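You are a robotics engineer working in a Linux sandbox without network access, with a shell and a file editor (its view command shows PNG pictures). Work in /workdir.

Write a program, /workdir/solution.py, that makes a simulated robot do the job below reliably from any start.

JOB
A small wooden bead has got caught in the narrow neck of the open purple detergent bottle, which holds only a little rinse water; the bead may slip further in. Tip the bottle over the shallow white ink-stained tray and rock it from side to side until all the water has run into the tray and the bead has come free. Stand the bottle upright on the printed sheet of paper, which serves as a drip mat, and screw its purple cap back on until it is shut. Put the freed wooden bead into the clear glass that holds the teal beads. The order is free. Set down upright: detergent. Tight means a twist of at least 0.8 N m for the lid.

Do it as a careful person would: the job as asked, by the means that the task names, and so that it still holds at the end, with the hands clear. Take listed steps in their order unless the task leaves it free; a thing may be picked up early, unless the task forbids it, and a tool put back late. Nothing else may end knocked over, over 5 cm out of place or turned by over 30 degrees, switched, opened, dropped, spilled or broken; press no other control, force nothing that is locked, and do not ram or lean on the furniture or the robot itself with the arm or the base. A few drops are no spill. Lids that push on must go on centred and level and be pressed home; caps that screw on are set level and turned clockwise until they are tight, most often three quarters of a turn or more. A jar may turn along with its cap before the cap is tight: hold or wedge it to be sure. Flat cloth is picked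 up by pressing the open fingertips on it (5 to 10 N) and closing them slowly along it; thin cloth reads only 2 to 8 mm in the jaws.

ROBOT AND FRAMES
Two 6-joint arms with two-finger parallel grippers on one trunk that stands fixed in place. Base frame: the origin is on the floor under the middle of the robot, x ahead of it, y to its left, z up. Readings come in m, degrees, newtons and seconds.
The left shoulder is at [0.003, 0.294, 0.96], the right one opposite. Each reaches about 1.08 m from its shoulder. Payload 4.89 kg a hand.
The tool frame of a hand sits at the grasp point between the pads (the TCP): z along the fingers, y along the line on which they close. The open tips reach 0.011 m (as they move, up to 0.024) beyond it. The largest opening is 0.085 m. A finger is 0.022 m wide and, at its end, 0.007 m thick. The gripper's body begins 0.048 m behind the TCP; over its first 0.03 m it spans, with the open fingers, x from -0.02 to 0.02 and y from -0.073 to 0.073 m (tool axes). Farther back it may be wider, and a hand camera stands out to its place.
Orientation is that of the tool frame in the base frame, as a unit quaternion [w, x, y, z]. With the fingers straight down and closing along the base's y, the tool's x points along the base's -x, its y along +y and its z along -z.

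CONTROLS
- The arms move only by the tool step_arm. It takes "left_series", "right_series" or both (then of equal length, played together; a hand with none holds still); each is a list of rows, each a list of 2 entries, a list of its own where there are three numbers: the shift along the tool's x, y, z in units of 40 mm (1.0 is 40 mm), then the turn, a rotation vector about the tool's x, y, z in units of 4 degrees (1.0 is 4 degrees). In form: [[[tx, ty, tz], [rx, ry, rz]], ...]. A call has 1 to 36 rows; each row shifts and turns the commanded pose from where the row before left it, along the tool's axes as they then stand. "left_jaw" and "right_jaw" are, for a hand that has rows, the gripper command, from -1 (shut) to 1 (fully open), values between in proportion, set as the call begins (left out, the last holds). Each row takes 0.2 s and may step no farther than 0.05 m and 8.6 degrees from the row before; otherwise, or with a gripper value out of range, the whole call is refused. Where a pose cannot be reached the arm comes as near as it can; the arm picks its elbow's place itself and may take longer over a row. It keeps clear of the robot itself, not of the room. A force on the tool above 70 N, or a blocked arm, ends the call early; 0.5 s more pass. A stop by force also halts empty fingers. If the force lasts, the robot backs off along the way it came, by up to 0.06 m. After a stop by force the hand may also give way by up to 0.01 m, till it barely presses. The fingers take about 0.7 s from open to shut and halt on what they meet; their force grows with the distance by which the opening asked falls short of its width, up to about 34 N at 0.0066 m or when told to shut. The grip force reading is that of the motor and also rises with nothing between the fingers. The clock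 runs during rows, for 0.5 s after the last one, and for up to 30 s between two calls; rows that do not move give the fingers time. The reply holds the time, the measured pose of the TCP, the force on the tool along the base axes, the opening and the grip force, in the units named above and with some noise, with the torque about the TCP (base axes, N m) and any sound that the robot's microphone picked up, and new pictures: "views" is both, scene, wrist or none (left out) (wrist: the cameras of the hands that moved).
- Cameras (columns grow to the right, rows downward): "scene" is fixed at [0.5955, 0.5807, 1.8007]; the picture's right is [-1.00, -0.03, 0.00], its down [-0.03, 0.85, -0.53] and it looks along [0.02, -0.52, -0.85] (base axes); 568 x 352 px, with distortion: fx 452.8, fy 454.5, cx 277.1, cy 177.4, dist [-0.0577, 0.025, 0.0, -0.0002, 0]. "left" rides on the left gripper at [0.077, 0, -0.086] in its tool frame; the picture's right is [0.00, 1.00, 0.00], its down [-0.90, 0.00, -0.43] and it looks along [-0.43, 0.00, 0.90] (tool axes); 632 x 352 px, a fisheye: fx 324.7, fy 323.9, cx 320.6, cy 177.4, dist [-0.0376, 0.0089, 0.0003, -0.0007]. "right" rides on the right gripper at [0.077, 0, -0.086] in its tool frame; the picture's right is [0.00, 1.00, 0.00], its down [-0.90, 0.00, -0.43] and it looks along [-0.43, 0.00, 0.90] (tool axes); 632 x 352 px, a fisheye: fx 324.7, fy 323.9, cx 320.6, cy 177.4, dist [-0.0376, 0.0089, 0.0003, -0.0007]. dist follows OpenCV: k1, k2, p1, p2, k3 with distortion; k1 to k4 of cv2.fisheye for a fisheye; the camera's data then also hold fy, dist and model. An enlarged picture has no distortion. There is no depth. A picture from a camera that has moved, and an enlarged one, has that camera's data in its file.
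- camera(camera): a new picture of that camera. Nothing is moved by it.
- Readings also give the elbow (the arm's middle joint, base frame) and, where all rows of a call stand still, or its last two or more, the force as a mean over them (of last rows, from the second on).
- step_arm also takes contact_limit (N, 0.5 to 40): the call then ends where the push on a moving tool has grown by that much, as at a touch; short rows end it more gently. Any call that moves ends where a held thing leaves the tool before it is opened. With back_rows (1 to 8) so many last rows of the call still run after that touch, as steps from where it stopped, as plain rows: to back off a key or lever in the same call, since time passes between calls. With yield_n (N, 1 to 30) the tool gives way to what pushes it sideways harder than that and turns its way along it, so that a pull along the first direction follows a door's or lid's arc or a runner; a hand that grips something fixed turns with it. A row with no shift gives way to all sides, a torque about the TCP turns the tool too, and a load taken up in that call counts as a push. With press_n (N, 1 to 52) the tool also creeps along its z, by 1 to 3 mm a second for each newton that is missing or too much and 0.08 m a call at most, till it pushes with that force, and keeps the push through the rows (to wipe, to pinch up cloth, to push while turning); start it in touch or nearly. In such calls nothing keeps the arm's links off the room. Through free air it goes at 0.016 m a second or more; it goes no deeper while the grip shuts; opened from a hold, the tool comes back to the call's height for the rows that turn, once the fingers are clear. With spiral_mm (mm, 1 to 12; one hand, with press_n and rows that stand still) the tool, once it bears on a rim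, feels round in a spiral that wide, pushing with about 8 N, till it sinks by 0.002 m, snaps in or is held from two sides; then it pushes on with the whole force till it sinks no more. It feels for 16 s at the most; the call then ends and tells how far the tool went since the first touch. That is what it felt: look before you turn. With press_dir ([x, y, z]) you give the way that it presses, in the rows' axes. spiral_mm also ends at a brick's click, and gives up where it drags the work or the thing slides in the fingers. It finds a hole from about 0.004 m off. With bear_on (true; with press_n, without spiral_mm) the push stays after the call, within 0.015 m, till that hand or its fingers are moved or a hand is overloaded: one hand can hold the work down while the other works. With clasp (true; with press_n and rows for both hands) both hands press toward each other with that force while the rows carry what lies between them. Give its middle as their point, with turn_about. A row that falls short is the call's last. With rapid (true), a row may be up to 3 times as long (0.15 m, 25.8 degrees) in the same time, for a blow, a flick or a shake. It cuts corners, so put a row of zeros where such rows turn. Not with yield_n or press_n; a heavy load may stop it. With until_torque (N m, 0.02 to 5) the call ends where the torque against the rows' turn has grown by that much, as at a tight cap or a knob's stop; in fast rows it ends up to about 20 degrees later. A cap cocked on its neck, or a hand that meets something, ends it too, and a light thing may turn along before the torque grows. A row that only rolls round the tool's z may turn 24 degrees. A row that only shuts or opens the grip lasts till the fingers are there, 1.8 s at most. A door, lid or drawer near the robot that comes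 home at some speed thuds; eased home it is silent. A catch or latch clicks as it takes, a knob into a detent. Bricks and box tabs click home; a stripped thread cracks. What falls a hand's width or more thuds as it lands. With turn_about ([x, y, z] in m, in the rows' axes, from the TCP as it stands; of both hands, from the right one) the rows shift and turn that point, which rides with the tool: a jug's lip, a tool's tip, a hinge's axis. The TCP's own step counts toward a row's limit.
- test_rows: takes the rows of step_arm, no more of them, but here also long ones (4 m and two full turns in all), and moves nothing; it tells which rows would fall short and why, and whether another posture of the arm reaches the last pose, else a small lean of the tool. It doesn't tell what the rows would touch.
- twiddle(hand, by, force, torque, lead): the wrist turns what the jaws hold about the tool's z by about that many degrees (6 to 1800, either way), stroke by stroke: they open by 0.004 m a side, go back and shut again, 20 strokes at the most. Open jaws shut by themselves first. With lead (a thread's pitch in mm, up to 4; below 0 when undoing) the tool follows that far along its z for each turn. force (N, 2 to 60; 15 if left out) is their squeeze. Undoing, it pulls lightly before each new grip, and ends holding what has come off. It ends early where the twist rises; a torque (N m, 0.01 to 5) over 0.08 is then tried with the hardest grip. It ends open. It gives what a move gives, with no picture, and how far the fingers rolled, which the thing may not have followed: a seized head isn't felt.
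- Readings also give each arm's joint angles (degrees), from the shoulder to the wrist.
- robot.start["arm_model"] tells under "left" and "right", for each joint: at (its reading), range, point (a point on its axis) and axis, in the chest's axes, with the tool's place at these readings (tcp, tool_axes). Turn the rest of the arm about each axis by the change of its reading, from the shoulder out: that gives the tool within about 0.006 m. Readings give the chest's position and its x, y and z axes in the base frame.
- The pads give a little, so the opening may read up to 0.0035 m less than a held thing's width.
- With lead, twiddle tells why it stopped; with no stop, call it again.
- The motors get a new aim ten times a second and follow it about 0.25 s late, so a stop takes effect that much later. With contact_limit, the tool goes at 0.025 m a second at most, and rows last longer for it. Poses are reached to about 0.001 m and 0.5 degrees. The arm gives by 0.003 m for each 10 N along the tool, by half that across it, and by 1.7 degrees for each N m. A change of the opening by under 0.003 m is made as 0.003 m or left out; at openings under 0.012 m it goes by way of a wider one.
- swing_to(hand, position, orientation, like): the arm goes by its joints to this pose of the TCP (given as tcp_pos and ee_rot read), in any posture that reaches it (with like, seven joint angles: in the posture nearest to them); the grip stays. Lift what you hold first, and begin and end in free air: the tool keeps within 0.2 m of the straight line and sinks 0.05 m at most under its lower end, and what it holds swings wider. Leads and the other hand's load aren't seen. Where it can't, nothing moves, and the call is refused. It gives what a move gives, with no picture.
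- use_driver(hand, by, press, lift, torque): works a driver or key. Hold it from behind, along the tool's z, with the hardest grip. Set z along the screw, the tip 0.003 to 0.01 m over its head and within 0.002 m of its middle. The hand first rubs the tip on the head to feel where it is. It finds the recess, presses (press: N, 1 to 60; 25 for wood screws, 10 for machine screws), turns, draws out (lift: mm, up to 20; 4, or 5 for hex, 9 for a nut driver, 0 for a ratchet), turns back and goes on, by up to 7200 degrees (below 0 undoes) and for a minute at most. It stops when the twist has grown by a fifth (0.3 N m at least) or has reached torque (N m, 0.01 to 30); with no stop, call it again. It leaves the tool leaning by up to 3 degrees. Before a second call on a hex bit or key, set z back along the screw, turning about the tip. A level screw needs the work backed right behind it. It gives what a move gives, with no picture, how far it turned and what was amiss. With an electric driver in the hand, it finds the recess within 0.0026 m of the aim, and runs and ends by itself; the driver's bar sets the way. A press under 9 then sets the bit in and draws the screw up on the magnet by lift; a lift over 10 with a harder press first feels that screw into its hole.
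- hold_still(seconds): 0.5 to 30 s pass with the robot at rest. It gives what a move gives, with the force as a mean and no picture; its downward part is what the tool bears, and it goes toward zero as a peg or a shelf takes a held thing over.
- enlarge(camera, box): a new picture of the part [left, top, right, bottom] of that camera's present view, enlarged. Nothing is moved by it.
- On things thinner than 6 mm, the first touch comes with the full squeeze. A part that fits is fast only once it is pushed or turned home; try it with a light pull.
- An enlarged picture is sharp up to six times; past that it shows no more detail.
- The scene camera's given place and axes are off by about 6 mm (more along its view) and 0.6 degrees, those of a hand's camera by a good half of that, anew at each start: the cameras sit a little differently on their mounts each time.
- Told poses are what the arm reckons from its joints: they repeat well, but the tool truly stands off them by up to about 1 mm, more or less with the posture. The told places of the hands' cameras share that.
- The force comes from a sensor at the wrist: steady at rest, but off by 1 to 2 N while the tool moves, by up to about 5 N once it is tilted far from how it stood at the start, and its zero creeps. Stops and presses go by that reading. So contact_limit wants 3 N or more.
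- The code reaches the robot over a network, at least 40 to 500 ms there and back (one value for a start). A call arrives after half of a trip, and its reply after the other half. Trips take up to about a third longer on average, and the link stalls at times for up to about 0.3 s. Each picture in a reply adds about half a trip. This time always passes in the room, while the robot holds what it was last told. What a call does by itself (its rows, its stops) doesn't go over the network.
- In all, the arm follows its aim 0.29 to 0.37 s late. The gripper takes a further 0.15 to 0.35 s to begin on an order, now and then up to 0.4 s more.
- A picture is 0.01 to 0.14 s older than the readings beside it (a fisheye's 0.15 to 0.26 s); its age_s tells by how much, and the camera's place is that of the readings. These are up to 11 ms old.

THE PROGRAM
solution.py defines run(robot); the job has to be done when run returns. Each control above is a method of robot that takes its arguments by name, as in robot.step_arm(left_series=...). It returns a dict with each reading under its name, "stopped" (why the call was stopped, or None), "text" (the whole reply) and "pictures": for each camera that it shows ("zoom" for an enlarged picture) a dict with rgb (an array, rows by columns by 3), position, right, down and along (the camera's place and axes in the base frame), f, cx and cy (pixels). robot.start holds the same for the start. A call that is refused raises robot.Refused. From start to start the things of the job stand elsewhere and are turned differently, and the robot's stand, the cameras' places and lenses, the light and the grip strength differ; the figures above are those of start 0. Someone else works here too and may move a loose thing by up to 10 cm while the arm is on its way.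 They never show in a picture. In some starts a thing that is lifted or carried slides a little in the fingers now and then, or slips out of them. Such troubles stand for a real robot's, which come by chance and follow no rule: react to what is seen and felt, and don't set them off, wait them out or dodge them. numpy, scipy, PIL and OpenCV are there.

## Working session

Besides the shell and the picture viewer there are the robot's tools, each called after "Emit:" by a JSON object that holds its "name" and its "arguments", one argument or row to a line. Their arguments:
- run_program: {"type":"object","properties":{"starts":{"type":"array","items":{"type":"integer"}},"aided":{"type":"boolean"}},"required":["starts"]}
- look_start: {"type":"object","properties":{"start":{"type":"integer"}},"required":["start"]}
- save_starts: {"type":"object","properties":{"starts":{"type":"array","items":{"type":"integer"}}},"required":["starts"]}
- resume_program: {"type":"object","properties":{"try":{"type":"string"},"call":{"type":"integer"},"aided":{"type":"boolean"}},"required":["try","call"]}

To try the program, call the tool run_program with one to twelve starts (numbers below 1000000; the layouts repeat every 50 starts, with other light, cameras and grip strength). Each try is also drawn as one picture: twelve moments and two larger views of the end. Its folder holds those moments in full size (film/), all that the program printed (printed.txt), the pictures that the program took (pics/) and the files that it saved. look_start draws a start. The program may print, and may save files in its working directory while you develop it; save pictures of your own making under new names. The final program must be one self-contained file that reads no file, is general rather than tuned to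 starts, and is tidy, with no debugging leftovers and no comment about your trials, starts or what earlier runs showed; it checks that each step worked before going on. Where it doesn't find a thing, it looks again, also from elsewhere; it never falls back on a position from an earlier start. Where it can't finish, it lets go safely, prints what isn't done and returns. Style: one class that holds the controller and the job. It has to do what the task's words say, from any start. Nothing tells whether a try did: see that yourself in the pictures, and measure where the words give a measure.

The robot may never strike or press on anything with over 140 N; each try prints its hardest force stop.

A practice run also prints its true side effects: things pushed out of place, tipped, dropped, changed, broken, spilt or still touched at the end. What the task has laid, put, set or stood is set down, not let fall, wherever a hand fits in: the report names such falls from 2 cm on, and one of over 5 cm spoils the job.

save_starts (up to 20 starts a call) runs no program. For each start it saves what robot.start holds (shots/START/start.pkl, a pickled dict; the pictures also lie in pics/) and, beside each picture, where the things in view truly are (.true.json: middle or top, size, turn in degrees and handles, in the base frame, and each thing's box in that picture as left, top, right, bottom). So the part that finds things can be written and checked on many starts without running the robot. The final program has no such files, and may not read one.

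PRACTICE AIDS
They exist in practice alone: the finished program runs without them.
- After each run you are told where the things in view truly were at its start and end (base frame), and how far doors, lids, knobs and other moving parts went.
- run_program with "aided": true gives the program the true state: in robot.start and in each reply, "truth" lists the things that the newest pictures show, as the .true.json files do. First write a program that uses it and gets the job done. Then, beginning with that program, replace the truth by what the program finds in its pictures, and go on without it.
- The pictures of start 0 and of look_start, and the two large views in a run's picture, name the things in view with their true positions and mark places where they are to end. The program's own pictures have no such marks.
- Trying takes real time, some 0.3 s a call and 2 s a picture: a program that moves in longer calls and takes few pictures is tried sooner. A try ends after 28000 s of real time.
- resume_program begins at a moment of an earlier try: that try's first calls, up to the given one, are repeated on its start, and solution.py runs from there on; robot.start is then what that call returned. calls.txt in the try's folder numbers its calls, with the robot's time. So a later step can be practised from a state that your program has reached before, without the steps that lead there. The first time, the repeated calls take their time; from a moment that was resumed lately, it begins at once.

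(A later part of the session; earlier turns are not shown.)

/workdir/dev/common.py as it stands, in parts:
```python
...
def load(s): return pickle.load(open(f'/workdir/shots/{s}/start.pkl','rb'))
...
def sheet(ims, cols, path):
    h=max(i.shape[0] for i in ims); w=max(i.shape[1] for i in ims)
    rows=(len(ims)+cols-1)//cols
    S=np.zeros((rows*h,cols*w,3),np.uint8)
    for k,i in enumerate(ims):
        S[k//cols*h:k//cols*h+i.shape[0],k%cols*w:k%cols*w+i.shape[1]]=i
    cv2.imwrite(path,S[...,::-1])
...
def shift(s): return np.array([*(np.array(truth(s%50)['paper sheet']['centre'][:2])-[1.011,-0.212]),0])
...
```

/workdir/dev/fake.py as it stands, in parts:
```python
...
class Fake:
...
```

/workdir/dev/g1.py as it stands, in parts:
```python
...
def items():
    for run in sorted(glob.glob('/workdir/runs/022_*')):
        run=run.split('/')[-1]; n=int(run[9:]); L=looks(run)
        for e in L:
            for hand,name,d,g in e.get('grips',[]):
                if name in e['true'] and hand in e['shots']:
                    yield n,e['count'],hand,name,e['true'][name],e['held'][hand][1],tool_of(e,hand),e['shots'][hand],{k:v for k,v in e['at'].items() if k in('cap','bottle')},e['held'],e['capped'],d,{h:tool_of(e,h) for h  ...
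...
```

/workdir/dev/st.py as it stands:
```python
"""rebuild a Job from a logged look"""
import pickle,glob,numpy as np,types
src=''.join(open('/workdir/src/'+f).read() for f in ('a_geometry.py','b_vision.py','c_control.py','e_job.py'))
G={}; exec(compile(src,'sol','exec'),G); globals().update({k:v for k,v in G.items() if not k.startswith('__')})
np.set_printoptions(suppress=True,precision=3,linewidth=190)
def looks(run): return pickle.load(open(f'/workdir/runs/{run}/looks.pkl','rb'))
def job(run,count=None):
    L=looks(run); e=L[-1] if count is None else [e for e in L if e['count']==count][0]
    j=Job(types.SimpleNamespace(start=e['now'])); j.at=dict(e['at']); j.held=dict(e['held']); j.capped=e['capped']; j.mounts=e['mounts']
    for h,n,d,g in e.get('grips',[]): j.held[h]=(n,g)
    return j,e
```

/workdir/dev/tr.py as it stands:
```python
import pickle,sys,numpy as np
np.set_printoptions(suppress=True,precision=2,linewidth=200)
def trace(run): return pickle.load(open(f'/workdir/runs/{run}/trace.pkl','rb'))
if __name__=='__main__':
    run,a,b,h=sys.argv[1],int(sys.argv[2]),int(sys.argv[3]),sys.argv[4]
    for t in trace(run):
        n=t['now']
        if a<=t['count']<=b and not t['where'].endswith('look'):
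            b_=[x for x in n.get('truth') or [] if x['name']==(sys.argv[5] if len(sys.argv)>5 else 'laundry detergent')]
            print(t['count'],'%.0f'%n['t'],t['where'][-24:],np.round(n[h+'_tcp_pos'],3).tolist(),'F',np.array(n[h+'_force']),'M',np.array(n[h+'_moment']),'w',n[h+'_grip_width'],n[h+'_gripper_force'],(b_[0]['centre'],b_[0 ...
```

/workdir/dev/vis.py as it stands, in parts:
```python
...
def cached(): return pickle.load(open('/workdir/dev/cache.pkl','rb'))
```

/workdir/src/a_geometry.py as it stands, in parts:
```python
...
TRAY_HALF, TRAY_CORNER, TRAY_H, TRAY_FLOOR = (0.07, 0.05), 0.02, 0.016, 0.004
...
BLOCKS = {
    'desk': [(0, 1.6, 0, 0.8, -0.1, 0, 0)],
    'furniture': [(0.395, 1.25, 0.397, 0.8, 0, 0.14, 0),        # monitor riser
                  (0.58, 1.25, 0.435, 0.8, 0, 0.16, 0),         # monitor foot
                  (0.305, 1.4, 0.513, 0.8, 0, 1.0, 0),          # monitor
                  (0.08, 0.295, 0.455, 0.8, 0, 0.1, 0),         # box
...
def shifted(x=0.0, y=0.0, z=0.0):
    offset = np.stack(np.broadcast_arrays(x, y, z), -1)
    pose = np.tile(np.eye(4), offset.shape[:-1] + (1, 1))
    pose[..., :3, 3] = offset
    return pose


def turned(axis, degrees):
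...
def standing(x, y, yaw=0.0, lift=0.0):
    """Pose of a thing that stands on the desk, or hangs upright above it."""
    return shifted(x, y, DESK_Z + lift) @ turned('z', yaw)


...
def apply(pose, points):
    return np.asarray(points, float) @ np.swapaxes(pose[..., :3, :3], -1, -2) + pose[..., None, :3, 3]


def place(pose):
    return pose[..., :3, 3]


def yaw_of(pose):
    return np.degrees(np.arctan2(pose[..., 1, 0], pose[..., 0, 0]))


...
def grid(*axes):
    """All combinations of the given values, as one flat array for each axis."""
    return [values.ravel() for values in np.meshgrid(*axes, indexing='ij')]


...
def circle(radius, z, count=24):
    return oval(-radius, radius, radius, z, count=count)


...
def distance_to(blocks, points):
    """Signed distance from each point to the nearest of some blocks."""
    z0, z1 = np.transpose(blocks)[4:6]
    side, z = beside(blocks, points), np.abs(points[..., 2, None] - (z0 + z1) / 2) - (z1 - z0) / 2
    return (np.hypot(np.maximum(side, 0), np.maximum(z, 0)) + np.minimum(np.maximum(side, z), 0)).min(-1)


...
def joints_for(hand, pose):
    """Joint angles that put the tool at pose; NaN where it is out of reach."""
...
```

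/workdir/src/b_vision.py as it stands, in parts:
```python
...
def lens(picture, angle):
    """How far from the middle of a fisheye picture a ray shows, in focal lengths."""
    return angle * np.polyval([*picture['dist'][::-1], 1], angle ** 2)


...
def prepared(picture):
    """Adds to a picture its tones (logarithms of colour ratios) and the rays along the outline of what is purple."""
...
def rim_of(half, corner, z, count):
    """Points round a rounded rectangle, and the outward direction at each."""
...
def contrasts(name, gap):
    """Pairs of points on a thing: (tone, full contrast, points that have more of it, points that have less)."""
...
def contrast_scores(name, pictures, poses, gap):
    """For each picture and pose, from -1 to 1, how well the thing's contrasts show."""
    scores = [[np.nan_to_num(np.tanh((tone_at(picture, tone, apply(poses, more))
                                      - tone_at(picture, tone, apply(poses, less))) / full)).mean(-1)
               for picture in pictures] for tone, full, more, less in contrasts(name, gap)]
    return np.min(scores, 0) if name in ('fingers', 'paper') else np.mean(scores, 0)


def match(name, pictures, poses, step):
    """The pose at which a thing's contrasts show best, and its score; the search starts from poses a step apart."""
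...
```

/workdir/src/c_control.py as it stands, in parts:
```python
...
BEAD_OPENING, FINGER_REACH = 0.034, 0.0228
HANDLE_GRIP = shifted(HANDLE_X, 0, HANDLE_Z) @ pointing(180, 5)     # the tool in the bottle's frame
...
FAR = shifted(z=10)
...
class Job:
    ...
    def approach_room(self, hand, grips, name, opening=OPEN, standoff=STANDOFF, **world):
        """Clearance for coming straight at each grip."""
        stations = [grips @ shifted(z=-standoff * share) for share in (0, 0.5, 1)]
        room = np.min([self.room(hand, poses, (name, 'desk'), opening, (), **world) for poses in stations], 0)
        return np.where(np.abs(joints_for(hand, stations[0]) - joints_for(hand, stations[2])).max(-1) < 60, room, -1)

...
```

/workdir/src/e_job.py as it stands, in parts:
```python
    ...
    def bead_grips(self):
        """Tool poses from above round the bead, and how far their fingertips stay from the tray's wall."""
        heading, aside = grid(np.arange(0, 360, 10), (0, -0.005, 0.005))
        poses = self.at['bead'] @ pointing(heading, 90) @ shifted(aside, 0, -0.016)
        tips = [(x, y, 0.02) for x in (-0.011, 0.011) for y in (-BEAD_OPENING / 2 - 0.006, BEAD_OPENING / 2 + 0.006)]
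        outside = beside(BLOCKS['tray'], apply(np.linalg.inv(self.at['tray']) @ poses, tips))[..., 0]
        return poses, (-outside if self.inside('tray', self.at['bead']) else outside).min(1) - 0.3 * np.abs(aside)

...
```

Emit:
{"name": "run_program", "arguments": {
  "starts": [1,12,13,16,19,21,27,39,7,35,37,38],
  "aided": true
}}

```text
start 1: the program ran to its end; ended at 387 s after 150 calls; force stops 0; side effects: none; picture: runs/030_start1/film.png
truly, at the start (base frame, m): laundry detergent middle [0.832, 0.126, 0.881], turned 161.0 degrees; mixing tray middle [0.592, 0.238, 0.748], turned 89.0 degrees; paper sheet middle [1.047, -0.177, 0.74], its own corners [[0.87, -0.187, 0.74], [1.012, -0.35, 0.74], [1.223, -0.167, 0.74], [1.081, -0.004, 0.74]], 100% lying open; wooden bead middle [0.841, 0.123, 0.99], turned 71.0 degrees; bead jar middle [0.635, 0.431, 0.786], turned 171.0 degrees
truly, at the end (base frame, m): laundry detergent middle [1.035, -0.187, 0.882], turned -139.0 degrees; mixing tray middle [0.592, 0.238, 0.748], turned 89.0 degrees; paper sheet middle [1.046, -0.177, 0.74], its own corners [[0.87, -0.188, 0.74], [1.012, -0.35, 0.74], [1.222, -0.166, 0.74], [1.079, -0.004, 0.74]], 100% lying open; wooden bead middle [0.635, 0.44, 0.766], turned -69.0 degrees; bead jar middle [0.635, 0.431, 0.786], turned 171.0 degrees

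start 12: the program ran to its end; ended at 353 s after 149 calls; force stops 0; side effects: none; picture: runs/030_start12/film.png
truly, at the start (base frame, m): laundry detergent middle [0.859, 0.04, 0.881], turned 74.0 degrees; mixing tray middle [0.643, 0.416, 0.748], turned 137.0 degrees; paper sheet middle [1.011, -0.212, 0.74], its own corners [[0.835, -0.222, 0.74], [0.977, -0.385, 0.74], [1.187, -0.202, 0.74], [1.046, -0.039, 0.74]], 100% lying open; wooden bead middle [0.856, 0.031, 0.99], turned -16.0 degrees; bead jar middle [0.485, 0.376, 0.786], turned -127.0 degrees
truly, at the end (base frame, m): laundry detergent middle [1.008, -0.217, 0.882], turned -139.0 degrees; mixing tray middle [0.643, 0.416, 0.748], turned 137.0 degrees; paper sheet middle [1.012, -0.212, 0.74], its own corners [[0.836, -0.222, 0.74], [0.977, -0.385, 0.74], [1.188, -0.202, 0.74], [1.046, -0.039, 0.74]], 100% lying open; wooden bead middle [0.496, 0.366, 0.767], turned 112.0 degrees; bead jar middle [0.485, 0.376, 0.786], turned -127.0 degrees

start 13: the program ran to its end; ended at 394 s after 152 calls; force stops 0; side effects: none; picture: runs/030_start13/film.png
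truly, at the start (base frame, m): laundry detergent middle [0.984, 0.079, 0.881], turned 33.0 degrees; mixing tray middle [0.824, 0.166, 0.748], turned -143.0 degrees; paper sheet middle [1.082, -0.212, 0.74], its own corners [[0.906, -0.222, 0.74], [1.047, -0.385, 0.74], [1.258, -0.202, 0.74], [1.116, -0.039, 0.74]], 100% lying open; wooden bead middle [0.976, 0.074, 0.99], turned -57.0 degrees; bead jar middle [0.741, 0.349, 0.786], turned -53.0 degrees
truly, at the end (base frame, m): laundry detergent middle [1.084, -0.216, 0.882], turned -149.0 degrees; mixing tray middle [0.824, 0.166, 0.748], turned -143.0 degrees; paper sheet middle [1.084, -0.212, 0.74], its own corners [[0.908, -0.221, 0.74], [1.049, -0.384, 0.74], [1.261, -0.202, 0.74], [1.12, -0.039, 0.74]], 100% lying open; wooden bead middle [0.744, 0.344, 0.766], turned 132.0 degrees; bead jar middle [0.741, 0.349, 0.786], turned -53.0 degrees

start 16: the program ran to its end; ended at 422 s after 159 calls; force stops 0; side effects: none; picture: runs/030_start16/film.png
truly, at the start (base frame, m): laundry detergent middle [0.804, -0.118, 0.881], turned 110.0 degrees; mixing tray middle [0.728, 0.14, 0.748], turned 127.0 degrees; paper sheet middle [1.011, -0.212, 0.74], its own corners [[0.835, -0.222, 0.74], [0.977, -0.385, 0.74], [1.187, -0.202, 0.74], [1.046, -0.039, 0.74]], 100% lying open; wooden bead middle [0.807, -0.127, 0.99], turned 20.0 degrees; bead jar middle [0.646, 0.333, 0.786], turned 20.0 degrees
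truly, at the end (base frame, m): laundry detergent middle [1.012, -0.206, 0.882], turned -140.0 degrees; mixing tray middle [0.728, 0.14, 0.748], turned 127.0 degrees; paper sheet middle [1.012, -0.211, 0.74], its own corners [[0.836, -0.222, 0.74], [0.978, -0.384, 0.74], [1.188, -0.201, 0.74], [1.046, -0.038, 0.74]], 100% lying open; wooden bead middle [0.652, 0.332, 0.766], turned 67.0 degrees; bead jar middle [0.646, 0.333, 0.786], turned 20.0 degrees

start 19: the program ran to its end; ended at 447 s after 174 calls; force stops 0; side effects: none; picture: runs/030_start19/film.png
truly, at the start (base frame, m): laundry detergent middle [0.969, 0.04, 0.881], turned 27.0 degrees; mixing tray middle [0.677, 0.222, 0.748], turned -63.0 degrees; paper sheet middle [1.011, -0.212, 0.74], its own corners [[0.835, -0.222, 0.74], [0.977, -0.385, 0.74], [1.187, -0.202, 0.74], [1.046, -0.039, 0.74]], 100% lying open; wooden bead middle [0.961, 0.036, 0.99], turned -63.0 degrees; bead jar middle [0.487, 0.292, 0.786], turned -25.0 degrees
truly, at the end (base frame, m): laundry detergent middle [1.011, -0.218, 0.882], turned -142.0 degrees; mixing tray middle [0.678, 0.221, 0.748], turned -63.0 degrees; paper sheet middle [1.013, -0.211, 0.74], its own corners [[0.836, -0.221, 0.74], [0.978, -0.384, 0.74], [1.189, -0.202, 0.74], [1.047, -0.038, 0.74]], 100% lying open; wooden bead middle [0.499, 0.275, 0.767], turned 88.0 degrees; bead jar middle [0.487, 0.292, 0.786], turned -25.0 degrees

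start 21: the program ran to its end; ended at 547 s after 190 calls; force stops 0; side effects: none; picture: runs/030_start21/film.png
truly, at the start (base frame, m): laundry detergent middle [0.827, -0.08, 0.881], turned -97.0 degrees; mixing tray middle [0.836, 0.187, 0.748], turned -71.0 degrees; paper sheet middle [1.011, -0.212, 0.74], its own corners [[0.835, -0.222, 0.74], [0.977, -0.385, 0.74], [1.187, -0.202, 0.74], [1.046, -0.039, 0.74]], 100% lying open; wooden bead middle [0.829, -0.07, 0.99], turned 173.0 degrees; bead jar middle [0.583, 0.378, 0.786], turned -27.0 degrees
truly, at the end (base frame, m): laundry detergent middle [0.994, -0.223, 0.882], turned -138.0 degrees; mixing tray middle [0.836, 0.187, 0.748], turned -71.0 degrees; paper sheet middle [1.012, -0.211, 0.74], its own corners [[0.836, -0.223, 0.74], [0.979, -0.385, 0.74], [1.188, -0.2, 0.74], [1.045, -0.038, 0.74]], 100% lying open; wooden bead middle [0.581, 0.355, 0.766], turned 1.0 degrees; bead jar middle [0.583, 0.378, 0.786], turned -27.0 degrees
Trouble in emptying the bottle into the tray: the bottle has slid in the fingers.
Trouble in emptying the bottle into the tray: the right arm was stopped (fell short).

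start 27: the program ran to its end; ended at 378 s after 149 calls; force stops 0; side effects: none; picture: runs/030_start27/film.png
truly, at the start (base frame, m): laundry detergent middle [0.923, 0.062, 0.881], turned -72.0 degrees; mixing tray middle [0.625, 0.39, 0.748], turned -108.0 degrees; paper sheet middle [1.011, -0.212, 0.74], its own corners [[0.835, -0.222, 0.74], [0.977, -0.385, 0.74], [1.187, -0.202, 0.74], [1.046, -0.039, 0.74]], 100% lying open; wooden bead middle [0.92, 0.072, 0.99], turned -163.0 degrees; bead jar middle [0.524, 0.248, 0.786], turned -102.0 degrees
truly, at the end (base frame, m): laundry detergent middle [1.011, -0.216, 0.882], turned -139.0 degrees; mixing tray middle [0.625, 0.39, 0.748], turned -108.0 degrees; paper sheet middle [1.013, -0.211, 0.74], its own corners [[0.836, -0.221, 0.74], [0.978, -0.384, 0.74], [1.189, -0.202, 0.74], [1.048, -0.039, 0.74]], 100% lying open; wooden bead middle [0.502, 0.246, 0.767], turned 10.0 degrees; bead jar middle [0.524, 0.248, 0.786], turned -102.0 degrees

start 39: the program ran to its end; ended at 460 s after 167 calls; force stops 0; side effects: detergent tipped; picture: runs/030_start39/film.png
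truly, at the start (base frame, m): laundry detergent middle [0.933, 0.059, 0.881], turned 26.0 degrees; mixing tray middle [0.759, 0.247, 0.748], turned 158.0 degrees; paper sheet middle [1.011, -0.212, 0.74], its own corners [[0.835, -0.222, 0.74], [0.977, -0.385, 0.74], [1.187, -0.202, 0.74], [1.046, -0.039, 0.74]], 100% lying open; wooden bead middle [0.924, 0.055, 0.99], turned -64.0 degrees; bead jar middle [0.517, 0.268, 0.786], turned 137.0 degrees
truly, at the end (base frame, m): laundry detergent middle [0.604, 0.361, 0.786], turned -132.0 degrees; mixing tray middle [0.762, 0.241, 0.748], turned 160.0 degrees; paper sheet middle [1.011, -0.212, 0.74], its own corners [[0.835, -0.222, 0.74], [0.977, -0.385, 0.74], [1.187, -0.202, 0.74], [1.046, -0.039, 0.74]], 100% lying open; wooden bead middle [0.748, 0.282, 0.752], turned 23.0 degrees; bead jar middle [0.516, 0.267, 0.786], turned 136.0 degrees
Trouble in emptying the bottle into the tray: the right arm was stopped (stopped in row 14 (right hand): the held thing left the tool; the commanded pose is now the measured one).
Trouble in emptying the bottle into the tray: the bottle is nowhere to be seen.
Trouble in emptying the bottle into the tray: the bottle is nowhere to be seen.
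Trouble in emptying the bottle into the tray: the bottle is nowhere to be seen.
Trouble in emptying the bottle into the tray: the bottle is nowhere to be seen.
Not done: emptying the bottle into the tray; screwing the cap on; standing the bottle on the paper; putting the bead into the glass; taking the hands away.

start 7: the program ran to its end; ended at 429 s after 163 calls; force stops 0; side effects: none; picture: runs/030_start7/film.png
truly, at the start (base frame, m): laundry detergent middle [0.882, -0.009, 0.881], turned 45.0 degrees; mixing tray middle [0.754, 0.378, 0.748], turned -8.0 degrees; paper sheet middle [1.047, -0.177, 0.74], its own corners [[0.87, -0.187, 0.74], [1.012, -0.35, 0.74], [1.223, -0.167, 0.74], [1.081, -0.004, 0.74]], 100% lying open; wooden bead middle [0.875, -0.016, 0.99], turned -46.0 degrees; bead jar middle [0.549, 0.309, 0.786], turned -26.0 degrees
truly, at the end (base frame, m): laundry detergent middle [1.04, -0.176, 0.882], turned -139.0 degrees; mixing tray middle [0.754, 0.378, 0.748], turned -8.0 degrees; paper sheet middle [1.046, -0.177, 0.74], its own corners [[0.87, -0.186, 0.74], [1.012, -0.35, 0.74], [1.223, -0.167, 0.74], [1.081, -0.004, 0.74]], 100% lying open; wooden bead middle [0.767, 0.402, 0.753], turned 0.0 degrees; bead jar middle [0.549, 0.309, 0.786], turned -26.0 degrees
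Trouble in putting the bead into the glass: the left arm has no clear way.
Trouble in putting the bead into the glass: the left arm has no clear way.
Trouble in putting the bead into the glass: the left arm has no clear way.
Trouble in putting the bead into the glass: the left arm has no clear way.
Trouble in putting the bead into the glass: the left arm has no clear way.
Not done: putting the bead into the glass; taking the hands away.

start 35: the program ran to its end; ended at 461 s after 166 calls; force stops 0; side effects: detergent tipped; picture: runs/030_start35/film.png
truly, at the start (base frame, m): laundry detergent middle [0.89, -0.104, 0.881], turned -58.0 degrees; mixing tray middle [0.728, 0.278, 0.748], turned 135.0 degrees; paper sheet middle [1.047, -0.247, 0.74], its own corners [[0.87, -0.258, 0.74], [1.012, -0.421, 0.74], [1.223, -0.237, 0.74], [1.081, -0.074, 0.74]], 100% lying open; wooden bead middle [0.885, -0.095, 0.99], turned -148.0 degrees; bead jar middle [0.528, 0.26, 0.786], turned -93.0 degrees
truly, at the end (base frame, m): laundry detergent middle [0.869, 0.104, 0.786], turned -176.0 degrees; mixing tray middle [0.726, 0.279, 0.748], turned 135.0 degrees; paper sheet middle [1.047, -0.247, 0.74], its own corners [[0.87, -0.258, 0.74], [1.012, -0.421, 0.74], [1.223, -0.237, 0.74], [1.081, -0.074, 0.74]], 100% lying open; wooden bead middle [0.724, 0.331, 0.752], turned -3.0 degrees; bead jar middle [0.528, 0.26, 0.786], turned -93.0 degrees; cassette tape middle [0.332, 0.573, 0.765], turned -33.0 degrees
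Trouble in emptying the bottle into the tray: the right arm was stopped (stopped in row 15 (right hand): the held thing left the tool; the commanded pose is now the measured one).
Trouble in emptying the bottle into the tray: the bottle is nowhere to be seen.
Trouble in emptying the bottle into the tray: the bottle is nowhere to be seen.
Trouble in emptying the bottle into the tray: the bottle is nowhere to be seen.
Trouble in emptying the bottle into the tray: the bottle is nowhere to be seen.
Not done: emptying the bottle into the tray; screwing the cap on; standing the bottle on the paper; putting the bead into the glass; taking the hands away.

start 37: the program ran to its end; ended at 622 s after 222 calls; force stops 0; side effects: inky palette was pushed out of place; picture: runs/030_start37/film.png
truly, at the start (base frame, m): laundry detergent middle [0.82, -0.053, 0.881], turned 23.0 degrees; mixing tray middle [0.689, 0.367, 0.748], turned -163.0 degrees; paper sheet middle [1.011, -0.212, 0.74], its own corners [[0.835, -0.222, 0.74], [0.977, -0.385, 0.74], [1.187, -0.202, 0.74], [1.046, -0.039, 0.74]], 100% lying open; wooden bead middle [0.81, -0.057, 0.99], turned -67.0 degrees; bead jar middle [0.525, 0.26, 0.786], turned 104.0 degrees
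truly, at the end (base frame, m): laundry detergent middle [1.002, -0.218, 0.882], turned -138.0 degrees; mixing tray middle [0.568, 0.421, 0.748], turned -162.0 degrees; paper sheet middle [1.012, -0.211, 0.74], its own corners [[0.836, -0.22, 0.74], [0.976, -0.384, 0.74], [1.188, -0.203, 0.74], [1.048, -0.039, 0.74]], 100% lying open; wooden bead middle [0.524, 0.239, 0.766], turned -115.0 degrees; bead jar middle [0.525, 0.26, 0.786], turned 104.0 degrees

start 38: the program ran to its end; ended at 468 s after 202 calls; force stops 0; side effects: none; picture: runs/030_start38/film.png
truly, at the start (base frame, m): laundry detergent middle [0.904, -0.008, 0.881], turned 158.0 degrees; mixing tray middle [0.638, 0.081, 0.748], turned 50.0 degrees; paper sheet middle [1.011, -0.212, 0.74], its own corners [[0.835, -0.222, 0.74], [0.977, -0.385, 0.74], [1.187, -0.202, 0.74], [1.046, -0.039, 0.74]], 100% lying open; wooden bead middle [0.913, -0.012, 0.99], turned 68.0 degrees; bead jar middle [0.528, 0.257, 0.786], turned -16.0 degrees
truly, at the end (base frame, m): laundry detergent middle [1.008, -0.218, 0.882], turned -141.0 degrees; mixing tray middle [0.638, 0.081, 0.748], turned 50.0 degrees; paper sheet middle [1.011, -0.212, 0.74], its own corners [[0.835, -0.222, 0.74], [0.976, -0.385, 0.74], [1.187, -0.203, 0.74], [1.046, -0.039, 0.74]], 100% lying open; wooden bead middle [0.515, 0.254, 0.766], turned 137.0 degrees; bead jar middle [0.528, 0.257, 0.786], turned -16.0 degrees
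Trouble in emptying the bottle into the tray: the bottle has slid in the fingers.
```

```bash
cd /workdir/dev; for s in 1 12 13 16 19 21 27 39 7 35 37 38; do echo "== $s"; grep -v "clear_hands$\|out of reach\|it sank\|tight True" ../runs/030_start$s/dev.txt | head -14 | cut -c1-130; done
```

```text
== 1
[39 103s] MOVED bottle right [-9.  0. -2.] tilt 8 empty_bottle/pour
[45 115s] MOVED bottle right [ 1. -6. -0.] tilt 90 empty_bottle/pour/tip
[118 316s] MOVED bottle right [-6.  4. -3.] tilt 6 and_on_paper/carry_to_paper/carry_to_any
== 12
[97 239s] GRIP left cap kept [ 1. -1. -0.]
== 13
[61 156s] MOVED bottle right [ 1.  5. -1.] tilt 163 empty_bottle/pour
[64 172s] MOVED bottle right [ 0. -5.  1.] tilt 1 empty_bottle/pour/tip
[110 287s] MOVED bottle right [ 1.  5. -2.] tilt 0 cap_bottle/let_go/set_jaws
== 16
[17 48s] MOVED bottle left [12. -2. 16.] tilt 1 empty_bottle/take_handle/turn_bottle
[50 139s] MOVED bottle right [ 4. -6. -0.] tilt 108 empty_bottle/pour
[67 192s] MOVED bottle right [-4. -3. -0.] tilt 1 empty_bottle/stand_bottle/set_down/hover
[132 357s] roll bead [-0.041  0.035  0.013]
== 19
[4 6s] MISS bottle 0.37
[4 6s] MISS cap 0.33
[26 72s] MOVED bottle left [5. 3. 0.] tilt 1 empty_bottle/take_handle/turn_bottle
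[66 167s] GRIP right bottle  [-1.  3. 10.]
[67 174s] MOVED bottle right [-2. -4. -0.] tilt 72 empty_bottle/pour/tip
[69 174s] GRIP right bottle  [-3.  7.  2.]
[84 215s] MOVED bottle right [ 6. -2. -0.] tilt 160 empty_bottle/pour
[87 231s] MOVED bottle right [-5.  1. -1.] tilt 3 empty_bottle/pour/tip
[88 231s] GRIP right bottle  [-2.  3. 10.]
[139 359s] GRIP right bottle  [-3.  2.  6.]
[145 377s] GRIP right bottle  [0. 3. 9.]
== 21
[39 115s] MOVED bottle right [-65.   6. -15.] tilt 28 empty_bottle/pour
[41 115s] GRIP right bottle  [24.  2. 71.]
[42 124s] MOVED bottle right [6. 8. 5.] tilt 81 empty_bottle/pour/tip
[42 124s] MOVED cap None [ -9. -15.   0.] tilt 0 empty_bottle/pour/tip
[44 124s] GRIP right bottle kept [23. 64.  9.]
[46 132s] GRIP right bottle  [22.  5. 69.]
[47 139s] MOVED bottle right [ 33. -20.  18.] tilt 6 ds/clear_hands/stand_bottle/carry_to_any
[48 141s] MOVED bottle right [18. -2. -2.] tilt 5 ds/clear_hands/stand_bottle/carry_to_any
[49 141s] GRIP right bottle  [ 1. -2. 18.]
[51 148s] MOVED bottle right [30. -1. -7.] tilt 4 r_hands/stand_bottle/set_down/touch_down
[60 176s] has_moved cap [-11. -23.  -0.]
[136 396s] GRIP left cap kept [ 1. -1. -0.]
[162 470s] MOVED bottle right [-8.  1. -3.] tilt 5 stand_on_paper/set_down/hover
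== 27
[50 135s] MOVED bottle right [-1.  6. -0.] tilt 108 empty_bottle/pour
[63 175s] MOVED bottle right [-3.  5. -2.] tilt 2 empty_bottle/pour/tip
[97 258s] GRIP left cap kept [ 1. -1. -0.]
[147 373s] OFF bead [ 5. -3.  0.] 0 0.71
== 39
[41 107s] GRIP right bottle  [-0. -3.  7.]
[44 113s] MOVED bottle right [-5.  0. -0.] tilt 6 empty_bottle/pour/check_aim/look/look
[44 113s] GRIP right bottle  [ 1. -4.  8.]
[48 125s] MOVED bottle right [ 4.  8. -0.] tilt 88 empty_bottle/pour/tip
[64 172s] TEXT empty_bottle/pour/tip ['heard: thud', 'stopped in row 14 (right hand): the held thing left the tool; the commanded 
[64 172s] MOVED bottle right [-18.  23.  64.] tilt 89 empty_bottle/pour/tip
[64 172s] MOVED tray None [ 3. -6.  0.] tilt 0 empty_bottle/pour/tip
[72 197s] MISS bottle 0.26
[74 201s] MISS bottle 0.32
[77 214s] MISS bottle 0
[79 217s] MISS bottle 0.33
[81 226s] MISS bottle 0
[83 235s] MISS bottle 0
[85 241s] MISS bottle 0
== 7
[49 131s] TEXT empty_bottle/pour/tip ['heard: thud']
[110 286s] MOVED bottle right [ 0.  5. -1.] tilt 0 cap_bottle/let_go/set_jaws
[133 341s] OFF tray [10. -1.  0.] 0 0.47
[140 360s] OFF tray [23. -5.  0.] 0 0.44
[154 400s] OFF tray [13. -4.  0.] 0 0.42
== 35
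[60 160s] MOVED bottle right [ 4. -5. -0.] tilt 159 empty_bottle/pour
[61 164s] TEXT empty_bottle/pour/tip ['heard: thud', 'stopped in row 15 (right hand): the held thing left the tool; the commanded 
[61 164s] MOVED bottle right [-48. -48.  69.] tilt 90 empty_bottle/pour/tip
[69 192s] MISS bottle 0.28
[71 197s] MISS bottle 0.27
[73 201s] MISS bottle 0
[75 205s] MISS bottle 0.23
[77 211s] MISS bottle 0
[79 218s] MISS bottle 0
[81 222s] MISS bottle 0.19
[83 228s] MISS bottle 0
[85 234s] MISS bottle 0
[88 244s] MISS bottle 0.41
[94 264s] MISS bottle 0.27
== 37
[69 203s] MOVED bottle right [-5.  0. -1.] tilt 1 empty_bottle/stand_bottle/set_down/hover
[135 388s] MISS tray 0.36
[135 388s] roll bead [ 0.045 -0.035  0.013]
[141 402s] MOVED tray None [-16.   6.   0.] tilt 0 e_bead/roll_bead_inward/roll_bead_inward
[145 412s] roll bead [ 0.042 -0.033  0.013]
[151 429s] MOVED tray None [-19.   7.   0.] tilt 0 e_bead/roll_bead_inward/roll_bead_inward
[155 439s] roll bead [ 0.043 -0.033  0.013]
[161 457s] MOVED tray None [-24.  10.   0.] tilt 0 e_bead/roll_bead_inward/roll_bead_inward
[165 467s] roll bead [ 0.043 -0.033  0.013]
[171 484s] MOVED tray None [-18.   8.   0.] tilt 0 e_bead/roll_bead_inward/roll_bead_inward
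[175 495s] roll bead [ 0.042 -0.033  0.013]
[181 512s] MOVED tray None [-14.   5.   0.] tilt 0 e_bead/roll_bead_inward/roll_bead_inward
[185 523s] roll bead [ 0.044 -0.036  0.013]
[191 541s] MOVED tray None [-21.   9.   0.] tilt 0 e_bead/roll_bead_inward/roll_bead_inward
== 38
[49 114s] MOVED bottle right [ 2. -5.  0.] tilt 112 empty_bottle/pour/tip
[85 198s] OFF tray [27.  2.  0.] 0 0.38
[98 226s] OFF tray [27.  2.  0.] 0 0.38
[101 232s] OFF tray [27.  2.  0.] 0 0.42
[103 244s] MOVED bottle right [ 4. -3.  1.] tilt 161 empty_bottle/pour
[175 412s] roll bead [ 0.055 -0.022  0.013]
[195 449s] MOVED bead left [-9. -1. -4.] tilt 86 move_bead
```

```bash
cd /workdir/runs; sed -n '60,63p' 030_start35/calls.txt | cut -c1-400; cd ../dev; python3 tr.py 030_start35 55 62 right | cut -c1-220; python3 tr.py 030_start39 60 65 right | cut -c1-220; python3 - <<'EOF'
from st import *
for run,c in (('030_start35',60),('030_start39',63),('023_start16',61)):
    L=[e for e in looks(run) if e['count']<=c and e.get('grips')]; e=L[-1]
    j,_=job(run,e['count']); print(run,e['count'],e['grips'][-1][2], e['now']['right_grip_width'], e['now']['right_gripper_force'])
    print((np.linalg.inv(HANDLE_GRIP)@j.held['right'][1]).round(3))
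EOF
```

```text
60 160.4 s step_arm
61 164.1 s step_arm
62 166.9 s step_arm
63 169.2 s step_arm
55 143 empty_bottle/pour/tip [0.71, 0.194, 0.917] F [ 1.4  0.5 -0.3] M [0.01 0.25 0.12] w 0.0241 45.0 ([0.777, 0.212, 0.915], 143)
58 151 empty_bottle/pour/tip [0.698, 0.239, 0.934] F [ 1.5 -0.1  0.3] M [-0.07  0.32  0.21] w 0.0241 44.7 ([0.765, 0.261, 0.933], 161)
59 156 empty_bottle/pour [0.698, 0.239, 0.934] F [1.6 0.4 0. ] M [-0.04  0.29  0.15] w 0.0241 44.5 ([0.765, 0.26, 0.934], 161)
60 160 empty_bottle/pour [0.698, 0.238, 0.934] F [ 1.5 -0.2  0.2] M [-0.04  0.32  0.23] w 0.0241 44.4 ([0.765, 0.258, 0.93], 159)
61 164 empty_bottle/pour/tip [0.725, 0.127, 0.844] F [ 2.  -0.2  2.1] M [-0.01  0.32  0.23] w 0.0 35.8 ([0.87, 0.104, 0.786], 90)
62 167 ar_hands/let_go/set_jaws [0.725, 0.127, 0.844] F [1.6 0.3 1.6] M [0.   0.24 0.14] w 0.0851 0.1 ([0.869, 0.104, 0.786], 90)
61 159 empty_bottle/pour/tip [0.71, 0.223, 0.948] F [ 1.1 -3.3  0.3] M [-0.34  0.32  0.37] w 0.0239 36.8 ([0.746, 0.287, 0.947], 162)
62 164 empty_bottle/pour [0.711, 0.224, 0.948] F [ 1.3 -3.2  0.6] M [-0.37  0.33  0.38] w 0.0239 36.4 ([0.748, 0.288, 0.947], 163)
63 169 empty_bottle/pour [0.71, 0.223, 0.949] F [ 1.4 -3.5  0.4] M [-0.38  0.33  0.41] w 0.0239 36.6 ([0.746, 0.287, 0.948], 162)
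64 172 empty_bottle/pour/tip [0.648, 0.296, 0.892] F [ 1.2 -2.5  1.2] M [-0.03  0.22  0.28] w 0.0 29.4 ([0.678, 0.418, 0.822], 89)
65 175 ar_hands/let_go/set_jaws [0.648, 0.296, 0.892] F [ 1.1 -2.5  1.3] M [-0.04  0.22  0.26] w 0.0851 0.1 ([0.604, 0.361, 0.786], 90)
030_start35 57 [-5.373 -0.773  0.757] 0.0241 45.0
[[ 0.999 -0.005  0.04  -0.004]
 [ 0.004  0.999  0.04  -0.001]
 [-0.04  -0.04   0.998  0.006]
 [ 0.     0.     0.     1.   ]]
030_start39 60 [-2.65  -3.706 -3.902] 0.0239 36.9
[[ 0.999  0.001  0.037 -0.004]
 [ 0.006  0.983 -0.183  0.001]
 [-0.036  0.183  0.982  0.001]
 [ 0.     0.     0.     1.   ]]
023_start16 58 [-3.255 -2.025  1.761] 0.0235 32.8
[[ 0.998 -0.001  0.059 -0.003]
 [ 0.001  1.     0.004 -0.001]
 [-0.059 -0.003  0.998  0.011]
 [ 0.     0.     0.     1.   ]]
```

```bash
cd /workdir/dev; python3 - <<'EOF'
from st import *
import os
rows=[]
for d in sorted(glob.glob('/workdir/runs/0[23]*')):
    if not os.path.exists(d+'/trace.pkl'): continue
    T=pickle.load(open(d+'/trace.pkl','rb')); last=None
    for t in T:
        if 'move_bead' not in t['where'] and 'search' not in t['where']: continue
        tr={x['name']:x for x in t['now'].get('truth') or []}
        if 'wooden bead' in tr and 'mixing tray' in tr and tr['wooden bead']['centre'][2]<.76:
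            b,y=tr['wooden bead'],tr['mixing tray']
            p=place(np.linalg.inv(standing(*y['centre'][:2],y['yaw']))@shifted(*b['centre']))*1000
            if last is None or np.linalg.norm(p-last)>4: rows.append((os.path.basename(d)[:3]+'_'+d.split('start')[1],p.round(),b.get('tilt'))); last=p
for r in sorted(rows,key=lambda r:-np.hypot(r[1][0]/59,r[1][1]/39)): print(r[0],r[1],r[2],end=' | ')
print(); print(b,y)
EOF
```

```text
024_39 [ 556.  107. -731.] 90 | 023_11 [ 48. -34.  13.] 90 | 030_37 [-44.  35.  13.] 65 | 030_16 [-41.  35.  12.] 0 | 024_11 [59. 20. 13.] 90 | 023_19 [-50. -28.  13.] 90 | 030_35 [ 38. -35.  12.] 180 | 030_37 [-35.  34.  13.] 64 | 030_38 [ 56. -16.  13.] 65 | 023_16 [58. 12. 14.] 148 | 030_19 [37. 31. 13.] 65 | 024_11 [53. 18. 13.] 116 | 030_39 [ 27. -34.  12.] 0 | 023_12 [52. 16. 13.] 115 | 030_13 [26. 32. 12.] 0 | 024_30 [-18.  34.  12.] 0 | 023_21 [-50.  10.  13.] 90 | 023_39 [-21. -29.  13.] 90 | 023_0 [-16.  30.  12.] 0 | 030_38 [ 42. -12.  13.] 82 | 023_7 [-16.  28.  13.] 90 | 024_13 [-44.  -5.  13.] 90 | 030_21 [ -7. -28.  13.] 90 | 030_7 [10. 26. 13.] 90 | 023_13 [26. 16. 12.] 180 | 030_27 [-4. 21. 12.] 0 | 030_16 [-19.  16.  12.] 0 | 024_16 [26. -1. 13.] 115 | 023_14 [20.  5. 13.] 115 | 030_12 [-10.   8.  12.] 0 | 030_1 [-15.   1.  13.] 115 | 023_1 [ 5.  4. 12.] 180 | 024_21 [-1.  3. 13.] 115 | 
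{'name': 'wooden bead', 'centre': [0.767, 0.402, 0.753], 'size': [0.018, 0.017, 0.016], 'yaw': 0.0, 'tilt': 90, 'foot_top_z': [0.74, 0.765]} {'name': 'mixing tray', 'centre': [0.754, 0.378, 0.748], 'size': [0.14, 0.1, 0.016], 'yaw': -8.0, 'tilt': 0, 'foot_top_z': [0.74, 0.756]}
```

```bash
cd /workdir/dev; python3 - <<'EOF'
from st import *
j,e=job('030_start7'); print(e['count'],e['now']['left_grip_width'])
for k in ('bead','tray','glass','bottle'): print(k,place(np.linalg.inv(j.at['desk'])@j.at[k]))
poses,wall=j.bead_grips(); r=j.approach_room('left',poses,'tray',BEAD_OPENING,0.05); print(wall.max(),r.max(),np.sort(r)[-10:])
for ign in ('furniture','glass','bottle','desk'):
    print(ign, j.approach_room('left',poses,'tray',BEAD_OPENING,0.05,things={ign:FAR}).max())
print(joints_for('left',poses[:3]))
EOF
python3 tr.py 030_start37 135 146 left "wooden bead" | cut -c1-200
```

```text
161 0.0339
bead [0.279 0.408 0.013]
tray [0.296 0.388 0.   ]
glass [0.185 0.188 0.   ]
bottle [0.875 0.186 0.   ]
0.016173817388557783 0.001187466712587685 [-0.004 -0.004 -0.004 -0.004 -0.004 -0.003 -0.002 -0.001 -0.001  0.001]
furniture 0.07703937928619464
glass 0.001187466712587685
bottle 0.001187466712587685
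desk 0.001187466712587685
[[ -9.274  44.308  85.913 130.221  90.    170.726]
 [ -9.341  43.785  86.954 130.739  90.    170.659]
 [ -9.208  44.836  84.862 129.697  90.    170.792]]
136 391 tand_over_bead/go_to_any [0.745, 0.343, 0.831] F [ 0.4 -0.4  0.4] M [0.06 0.07 0.04] w 0.0344 0.0 ([0.741, 0.346, 0.753], 65)
138 393 d_inward/stand_over_bead [0.745, 0.343, 0.795] F [-0.3 -0.1  0.3] M [ 0.05 -0.03  0.04] w 0.0344 0.1 ([0.741, 0.346, 0.753], 65)
139 396 oll_bead_inward/set_jaws [0.745, 0.343, 0.795] F [ 0.  -0.2  0.4] M [0.06 0.01 0.03] w 0.0 24.9 ([0.741, 0.346, 0.753], 65)
140 398 l_bead_inward/touch_down [0.745, 0.343, 0.786] F [0.2 0.3 0.6] M [-0.03  0.04  0.01] w 0.0 25.2 ([0.741, 0.346, 0.753], 65)
141 402 _inward/roll_bead_inward [0.718, 0.354, 0.786] F [ 1.3 -1.2  3.3] M [ 0.01  0.04 -0.01] w 0.0 21.4 ([0.725, 0.352, 0.753], 64)
142 404 _inward/roll_bead_inward [0.717, 0.354, 0.825] F [ 0.  -0.6 -0.5] M [ 0.1  -0.02  0.01] w 0.0 25.1 ([0.725, 0.353, 0.753], 65)
143 406 _bead/take_bead/set_jaws [0.717, 0.354, 0.825] F [-0.2 -0.5 -0.4] M [ 0.09 -0.02  0.02] w 0.034 0.0 ([0.725, 0.353, 0.753], 65)
144 412 ad/search/view/go_to_any [0.717, 0.304, 0.901] F [ 0.3 -0.2  0.7] M [0.05 0.07 0.02] w 0.034 0.0 ([0.725, 0.353, 0.753], 65)
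146 418 tand_over_bead/go_to_any [0.728, 0.353, 0.83] F [ 0.6 -0.5  0.1] M [ 0.06  0.1  -0.01] w 0.034 0.0 ([0.725, 0.353, 0.753], 65)
```

```bash
cd /workdir/dev; python3 - <<'EOF'
from fake import *
np.set_printoptions(suppress=True,precision=3,linewidth=190)
R=[]
for n in range(40):
    f=Fake(n); D=np.linalg.inv(f.desk)
    g=place(D@f.P['glass']); t=place(D@f.P['tray']); b=place(D@f.P['bottle'])
    rim=apply(D@f.P['tray'],rim_of(TRAY_HALF,.02,.01,24)[0])
    R.append((n,*g[:2],distance_to(BLOCKS['furniture'][:4],g+(0,0,.05)),*t[:2],distance_to(BLOCKS['furniture'][:4],rim).min(),distance_to(BLOCKS['glass'],apply(np.linalg.inv(f.P['glass'])@f.desk,rim)).min(),*b[:2]))
R=np.array(R); print('n ga gb gfurn ta tb tfurn tglass ba bb'); print(R.min(0)); print(R.max(0))
print(R[np.argsort(R[:,3])[:4]]); print(R[np.argsort(R[:,6])[:5]]); print(R[np.argsort(R[:,7])[:4]])
EOF
```

```text
n ga gb gfurn ta tb tfurn tglass ba bb
[0.    0.043 0.045 0.105 0.147 0.062 0.003 0.03  0.488 0.084]
[39.     0.33   0.35   0.404  0.477  0.35   0.281  0.273  0.704  0.341]
[[25.     0.083  0.35   0.105  0.147  0.177  0.206  0.068  0.654  0.259]
 [28.     0.306  0.337  0.107  0.205  0.129  0.251  0.119  0.623  0.282]
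 [32.     0.117  0.34   0.115  0.382  0.176  0.164  0.195  0.663  0.084]
 [ 4.     0.217  0.325  0.13   0.365  0.118  0.205  0.139  0.581  0.262]]
[[ 8.     0.191  0.117  0.338  0.36   0.345  0.003  0.174  0.662  0.145]
 [21.     0.163  0.28   0.175  0.477  0.323  0.006  0.199  0.659  0.128]
 [ 0.     0.117  0.085  0.37   0.331  0.334  0.013  0.21   0.531  0.319]
 [39.     0.194  0.155  0.3    0.38   0.311  0.02   0.128  0.636  0.301]
 [37.     0.205  0.155  0.3    0.246  0.347  0.031  0.081  0.635  0.142]]
[[31.     0.16   0.11   0.345  0.305  0.082  0.264  0.03   0.495  0.293]
 [26.     0.209  0.178  0.277  0.338  0.235  0.098  0.038  0.55   0.251]
 [14.     0.199  0.255  0.2    0.152  0.098  0.281  0.053  0.558  0.24 ]
 [12.     0.095  0.209  0.246  0.179  0.349  0.055  0.056  0.597  0.236]]
```

```bash
cd /workdir/dev; python3 - <<'EOF'
from st import *
from common import shift
import os
for d in sorted(glob.glob('/workdir/runs/0[23]*')):
    if not os.path.exists(d+'/looks.pkl'): continue
    L=looks(os.path.basename(d)); n=int(d.split('start')[1])%50
    if len(L)<2: continue
    D=shifted(*shift(n))@standing(0.382*.7071,0.418*.7071,-45); E=np.linalg.inv(D)@L[-1]['at']['desk']
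    print(os.path.basename(d)[:3],n,(place(E)[:2]*1000).round().astype(int),round(float(yaw_of(E)),1),end=' | ')
EOF
```

```text
022 11 [-2  0] 0.0 | 022 14 [0 1] -0.1 | 022 16 [-4 -2] 0.1 | 022 17 [1 6] -0.2 | 022 19 [-3  4] -0.6 | 022 20 [-17  -1] -0.6 | 022 21 [-1  2] -0.1 | 022 22 [-3 -4] 0.1 | 022 23 [-4 -3] 0.0 | 022 27 [0 0] -0.2 | 022 39 [1 4] -0.3 | 022 7 [  4 -35] 0.7 | 023 0 [1 1] -0.2 | 023 1 [ 1 -2] -0.5 | 023 11 [-3  0] 0.0 | 023 12 [-2 -1] 0.2 | 023 13 [-4 -1] -0.1 | 023 14 [-1  1] -0.2 | 023 16 [-4 -2] 0.1 | 023 19 [-4  4] -0.7 | 023 21 [-2  3] -0.2 | 023 27 [0 0] -0.2 | 023 39 [0 4] -0.4 | 023 7 [  4 -35] 0.6 | 024 1 [ 1 -2] -0.4 | 024 11 [-2 -1] 0.1 | 024 13 [-4 -1] -0.1 | 024 16 [-10  -5] 0.1 | 024 21 [-1  2] -0.1 | 024 27 [0 0] -0.2 | 024 30 [-2  3] -0.2 | 024 35 [-4  2] 0.0 | 024 37 [-2  1] -0.2 | 024 38 [-2  1] 0.4 | 024 39 [0 4] -0.4 | 024 7 [  4 -35] 0.6 | 030 1 [ 1 -1] -0.5 | 030 12 [-3  0] 0.1 | 030 13 [-5  0] -0.1 | 030 16 [-4 -2] 0.1 | 030 19 [-3  4] -0.7 | 030 21 [0 2] -0.1 | 030 27 [0 0] -0.2 | 030 35 [-4  1] 0.0 | 030 37 [-2  1] -0.1 | 030 38 [-1  1] 0.4 | 030 39 [0 4] -0.3 | 030 7 [  4 -35] 0.6 | 
```

```bash
cd /workdir/dev; cat > dk.py <<'EOF'
from st import *
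from common import shift,sheet
def proj(p,pts):
    x,y,z=((pts-p['position'])@p['axes'].T).T; a=np.hypot(x,y); s=lens(p,np.arctan2(a,z))/a
    return np.stack([p['cx']+p['f']*x*s,p['cy']+p['fy']*y*s],1)
if __name__=='__main__':
    ims=[]
    for run in ('030_start7','022_start20'):
        L=looks(run); n=int(run.split('start')[1]); D=shifted(*shift(n))@standing(0.382*.7071,0.418*.7071,-45)
        for h,s in L[0]['shots'].items():
            p=prepared(s); im=s['rgb'].copy()
            for P,c in ((D,(0,255,0)),(L[-1]['at']['desk'],(255,0,0))):
                for q in proj(p,apply(P,contrasts('desk',0)[0][2])): cv2.circle(im,tuple(q.round().astype(int)),1,c,-1)
                print(run,h,contrast_scores('desk',[p],P,0.003),contrast_scores('desk',[p],P,0.01))
            ims.append(im)
    sheet(ims,2,'/workdir/view/a.png')
EOF
python3 dk.py
```

```text
030_start7 left [0.911] [0.974]
030_start7 left [0.555] [0.604]
030_start7 right [0.353] [0.6]
030_start7 right [0.743] [0.908]
022_start20 left [0.189] [0.706]
022_start20 left [0.882] [0.956]
022_start20 right [0.156] [0.311]
022_start20 right [0.393] [0.809]
```

View /workdir/view/a.png

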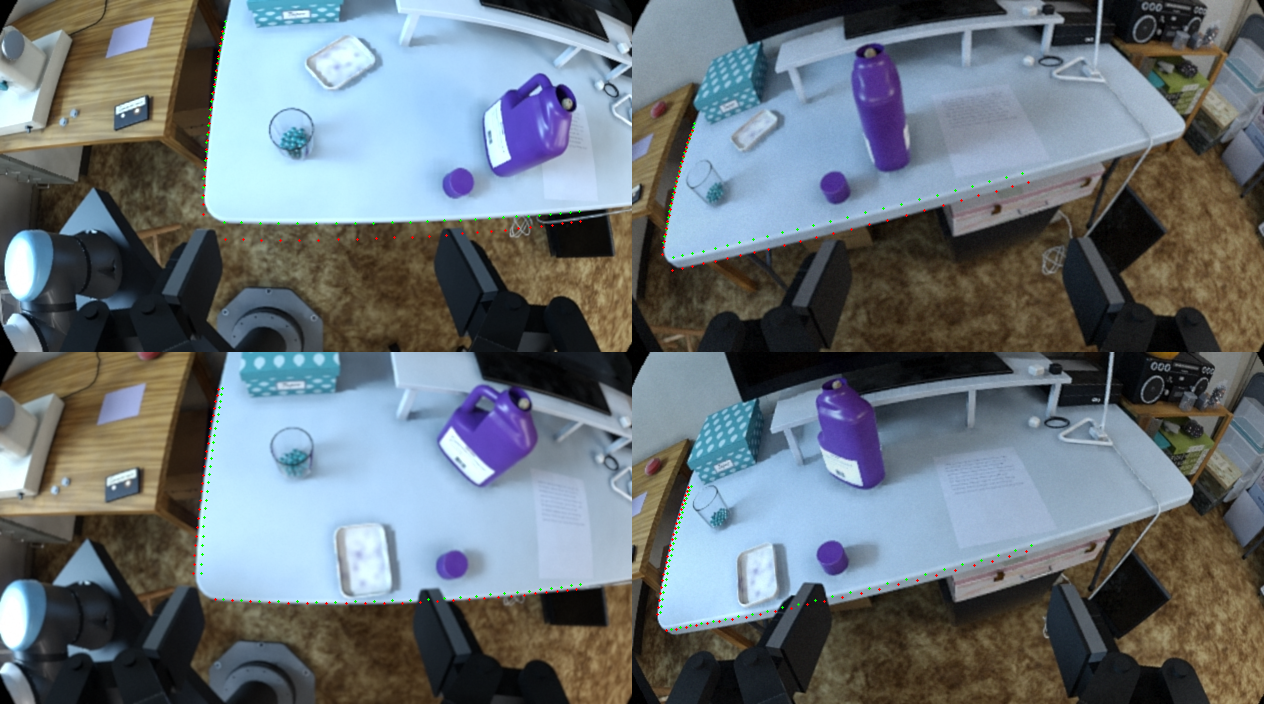

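```bash
cd /workdir/dev; python3 - <<'EOF'
from st import *
from common import shift
import os
x, y, yaw = grid(np.arange(-0.15, 0.25, 0.02), np.arange(-0.15, 0.2, 0.02), np.arange(-8, 9, 2))
corners = standing(0.27, 0.295, -45) @ shifted(x, y) @ turned('z', yaw)
seen=set()
for d in sorted(glob.glob('/workdir/runs/0[23]*')):
    if not os.path.exists(d+'/looks.pkl'): continue
    n=int(d.split('start')[1])
    if n in seen: continue
    seen.add(n); L=looks(os.path.basename(d))
    D=shifted(*shift(n%50))@standing(0.382*.7071,0.418*.7071,-45)
    P,s=match('desk',[prepared(L[0]['shots']['left'])],corners,.02); E=np.linalg.inv(D)@P
    print(n,(place(E)[:2]*1000).round().astype(int),round(float(yaw_of(E)),1),round(float(s),2),end=' | ')
print()
import vis
C=vis.cached(); print(type(C),len(C)); e=C[0] if isinstance(C,list) else next(iter(C.items())); print(e.keys() if hasattr(e,'keys') else [type(x) for x in e])
EOF
```

```text
11 [-2  0] 0.1 0.93 | 14 [1 1] -0.1 0.91 | 16 [-5 -2] 0.0 0.89 | 17 [1 6] -0.2 0.91 | 19 [-2  4] -0.6 0.9 | 20 [-16  -2] -0.4 0.89 | 21 [-1  3] -0.2 0.95 | 22 [-3 -4] 0.1 0.93 | 23 [-4 -3] 0.0 0.92 | 27 [0 0] -0.1 0.92 | 39 [1 4] -0.4 0.92 | 7 [ 2 -1] 0.1 0.93 | 0 [-1  2] -0.3 0.9 | 1 [ 0 -4] -0.4 0.93 | 12 [-2  0] 0.0 0.91 | 13 [-5  0] -0.2 0.91 | 30 [-3  3] -0.2 0.91 | 35 [-4  3] -0.1 0.94 | 37 [-3  1] -0.1 0.89 | 38 [0 2] 0.3 0.91 | 
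<class 'list'> 297
[<class 'int'>, <class 'int'>, <class 'dict'>]
```

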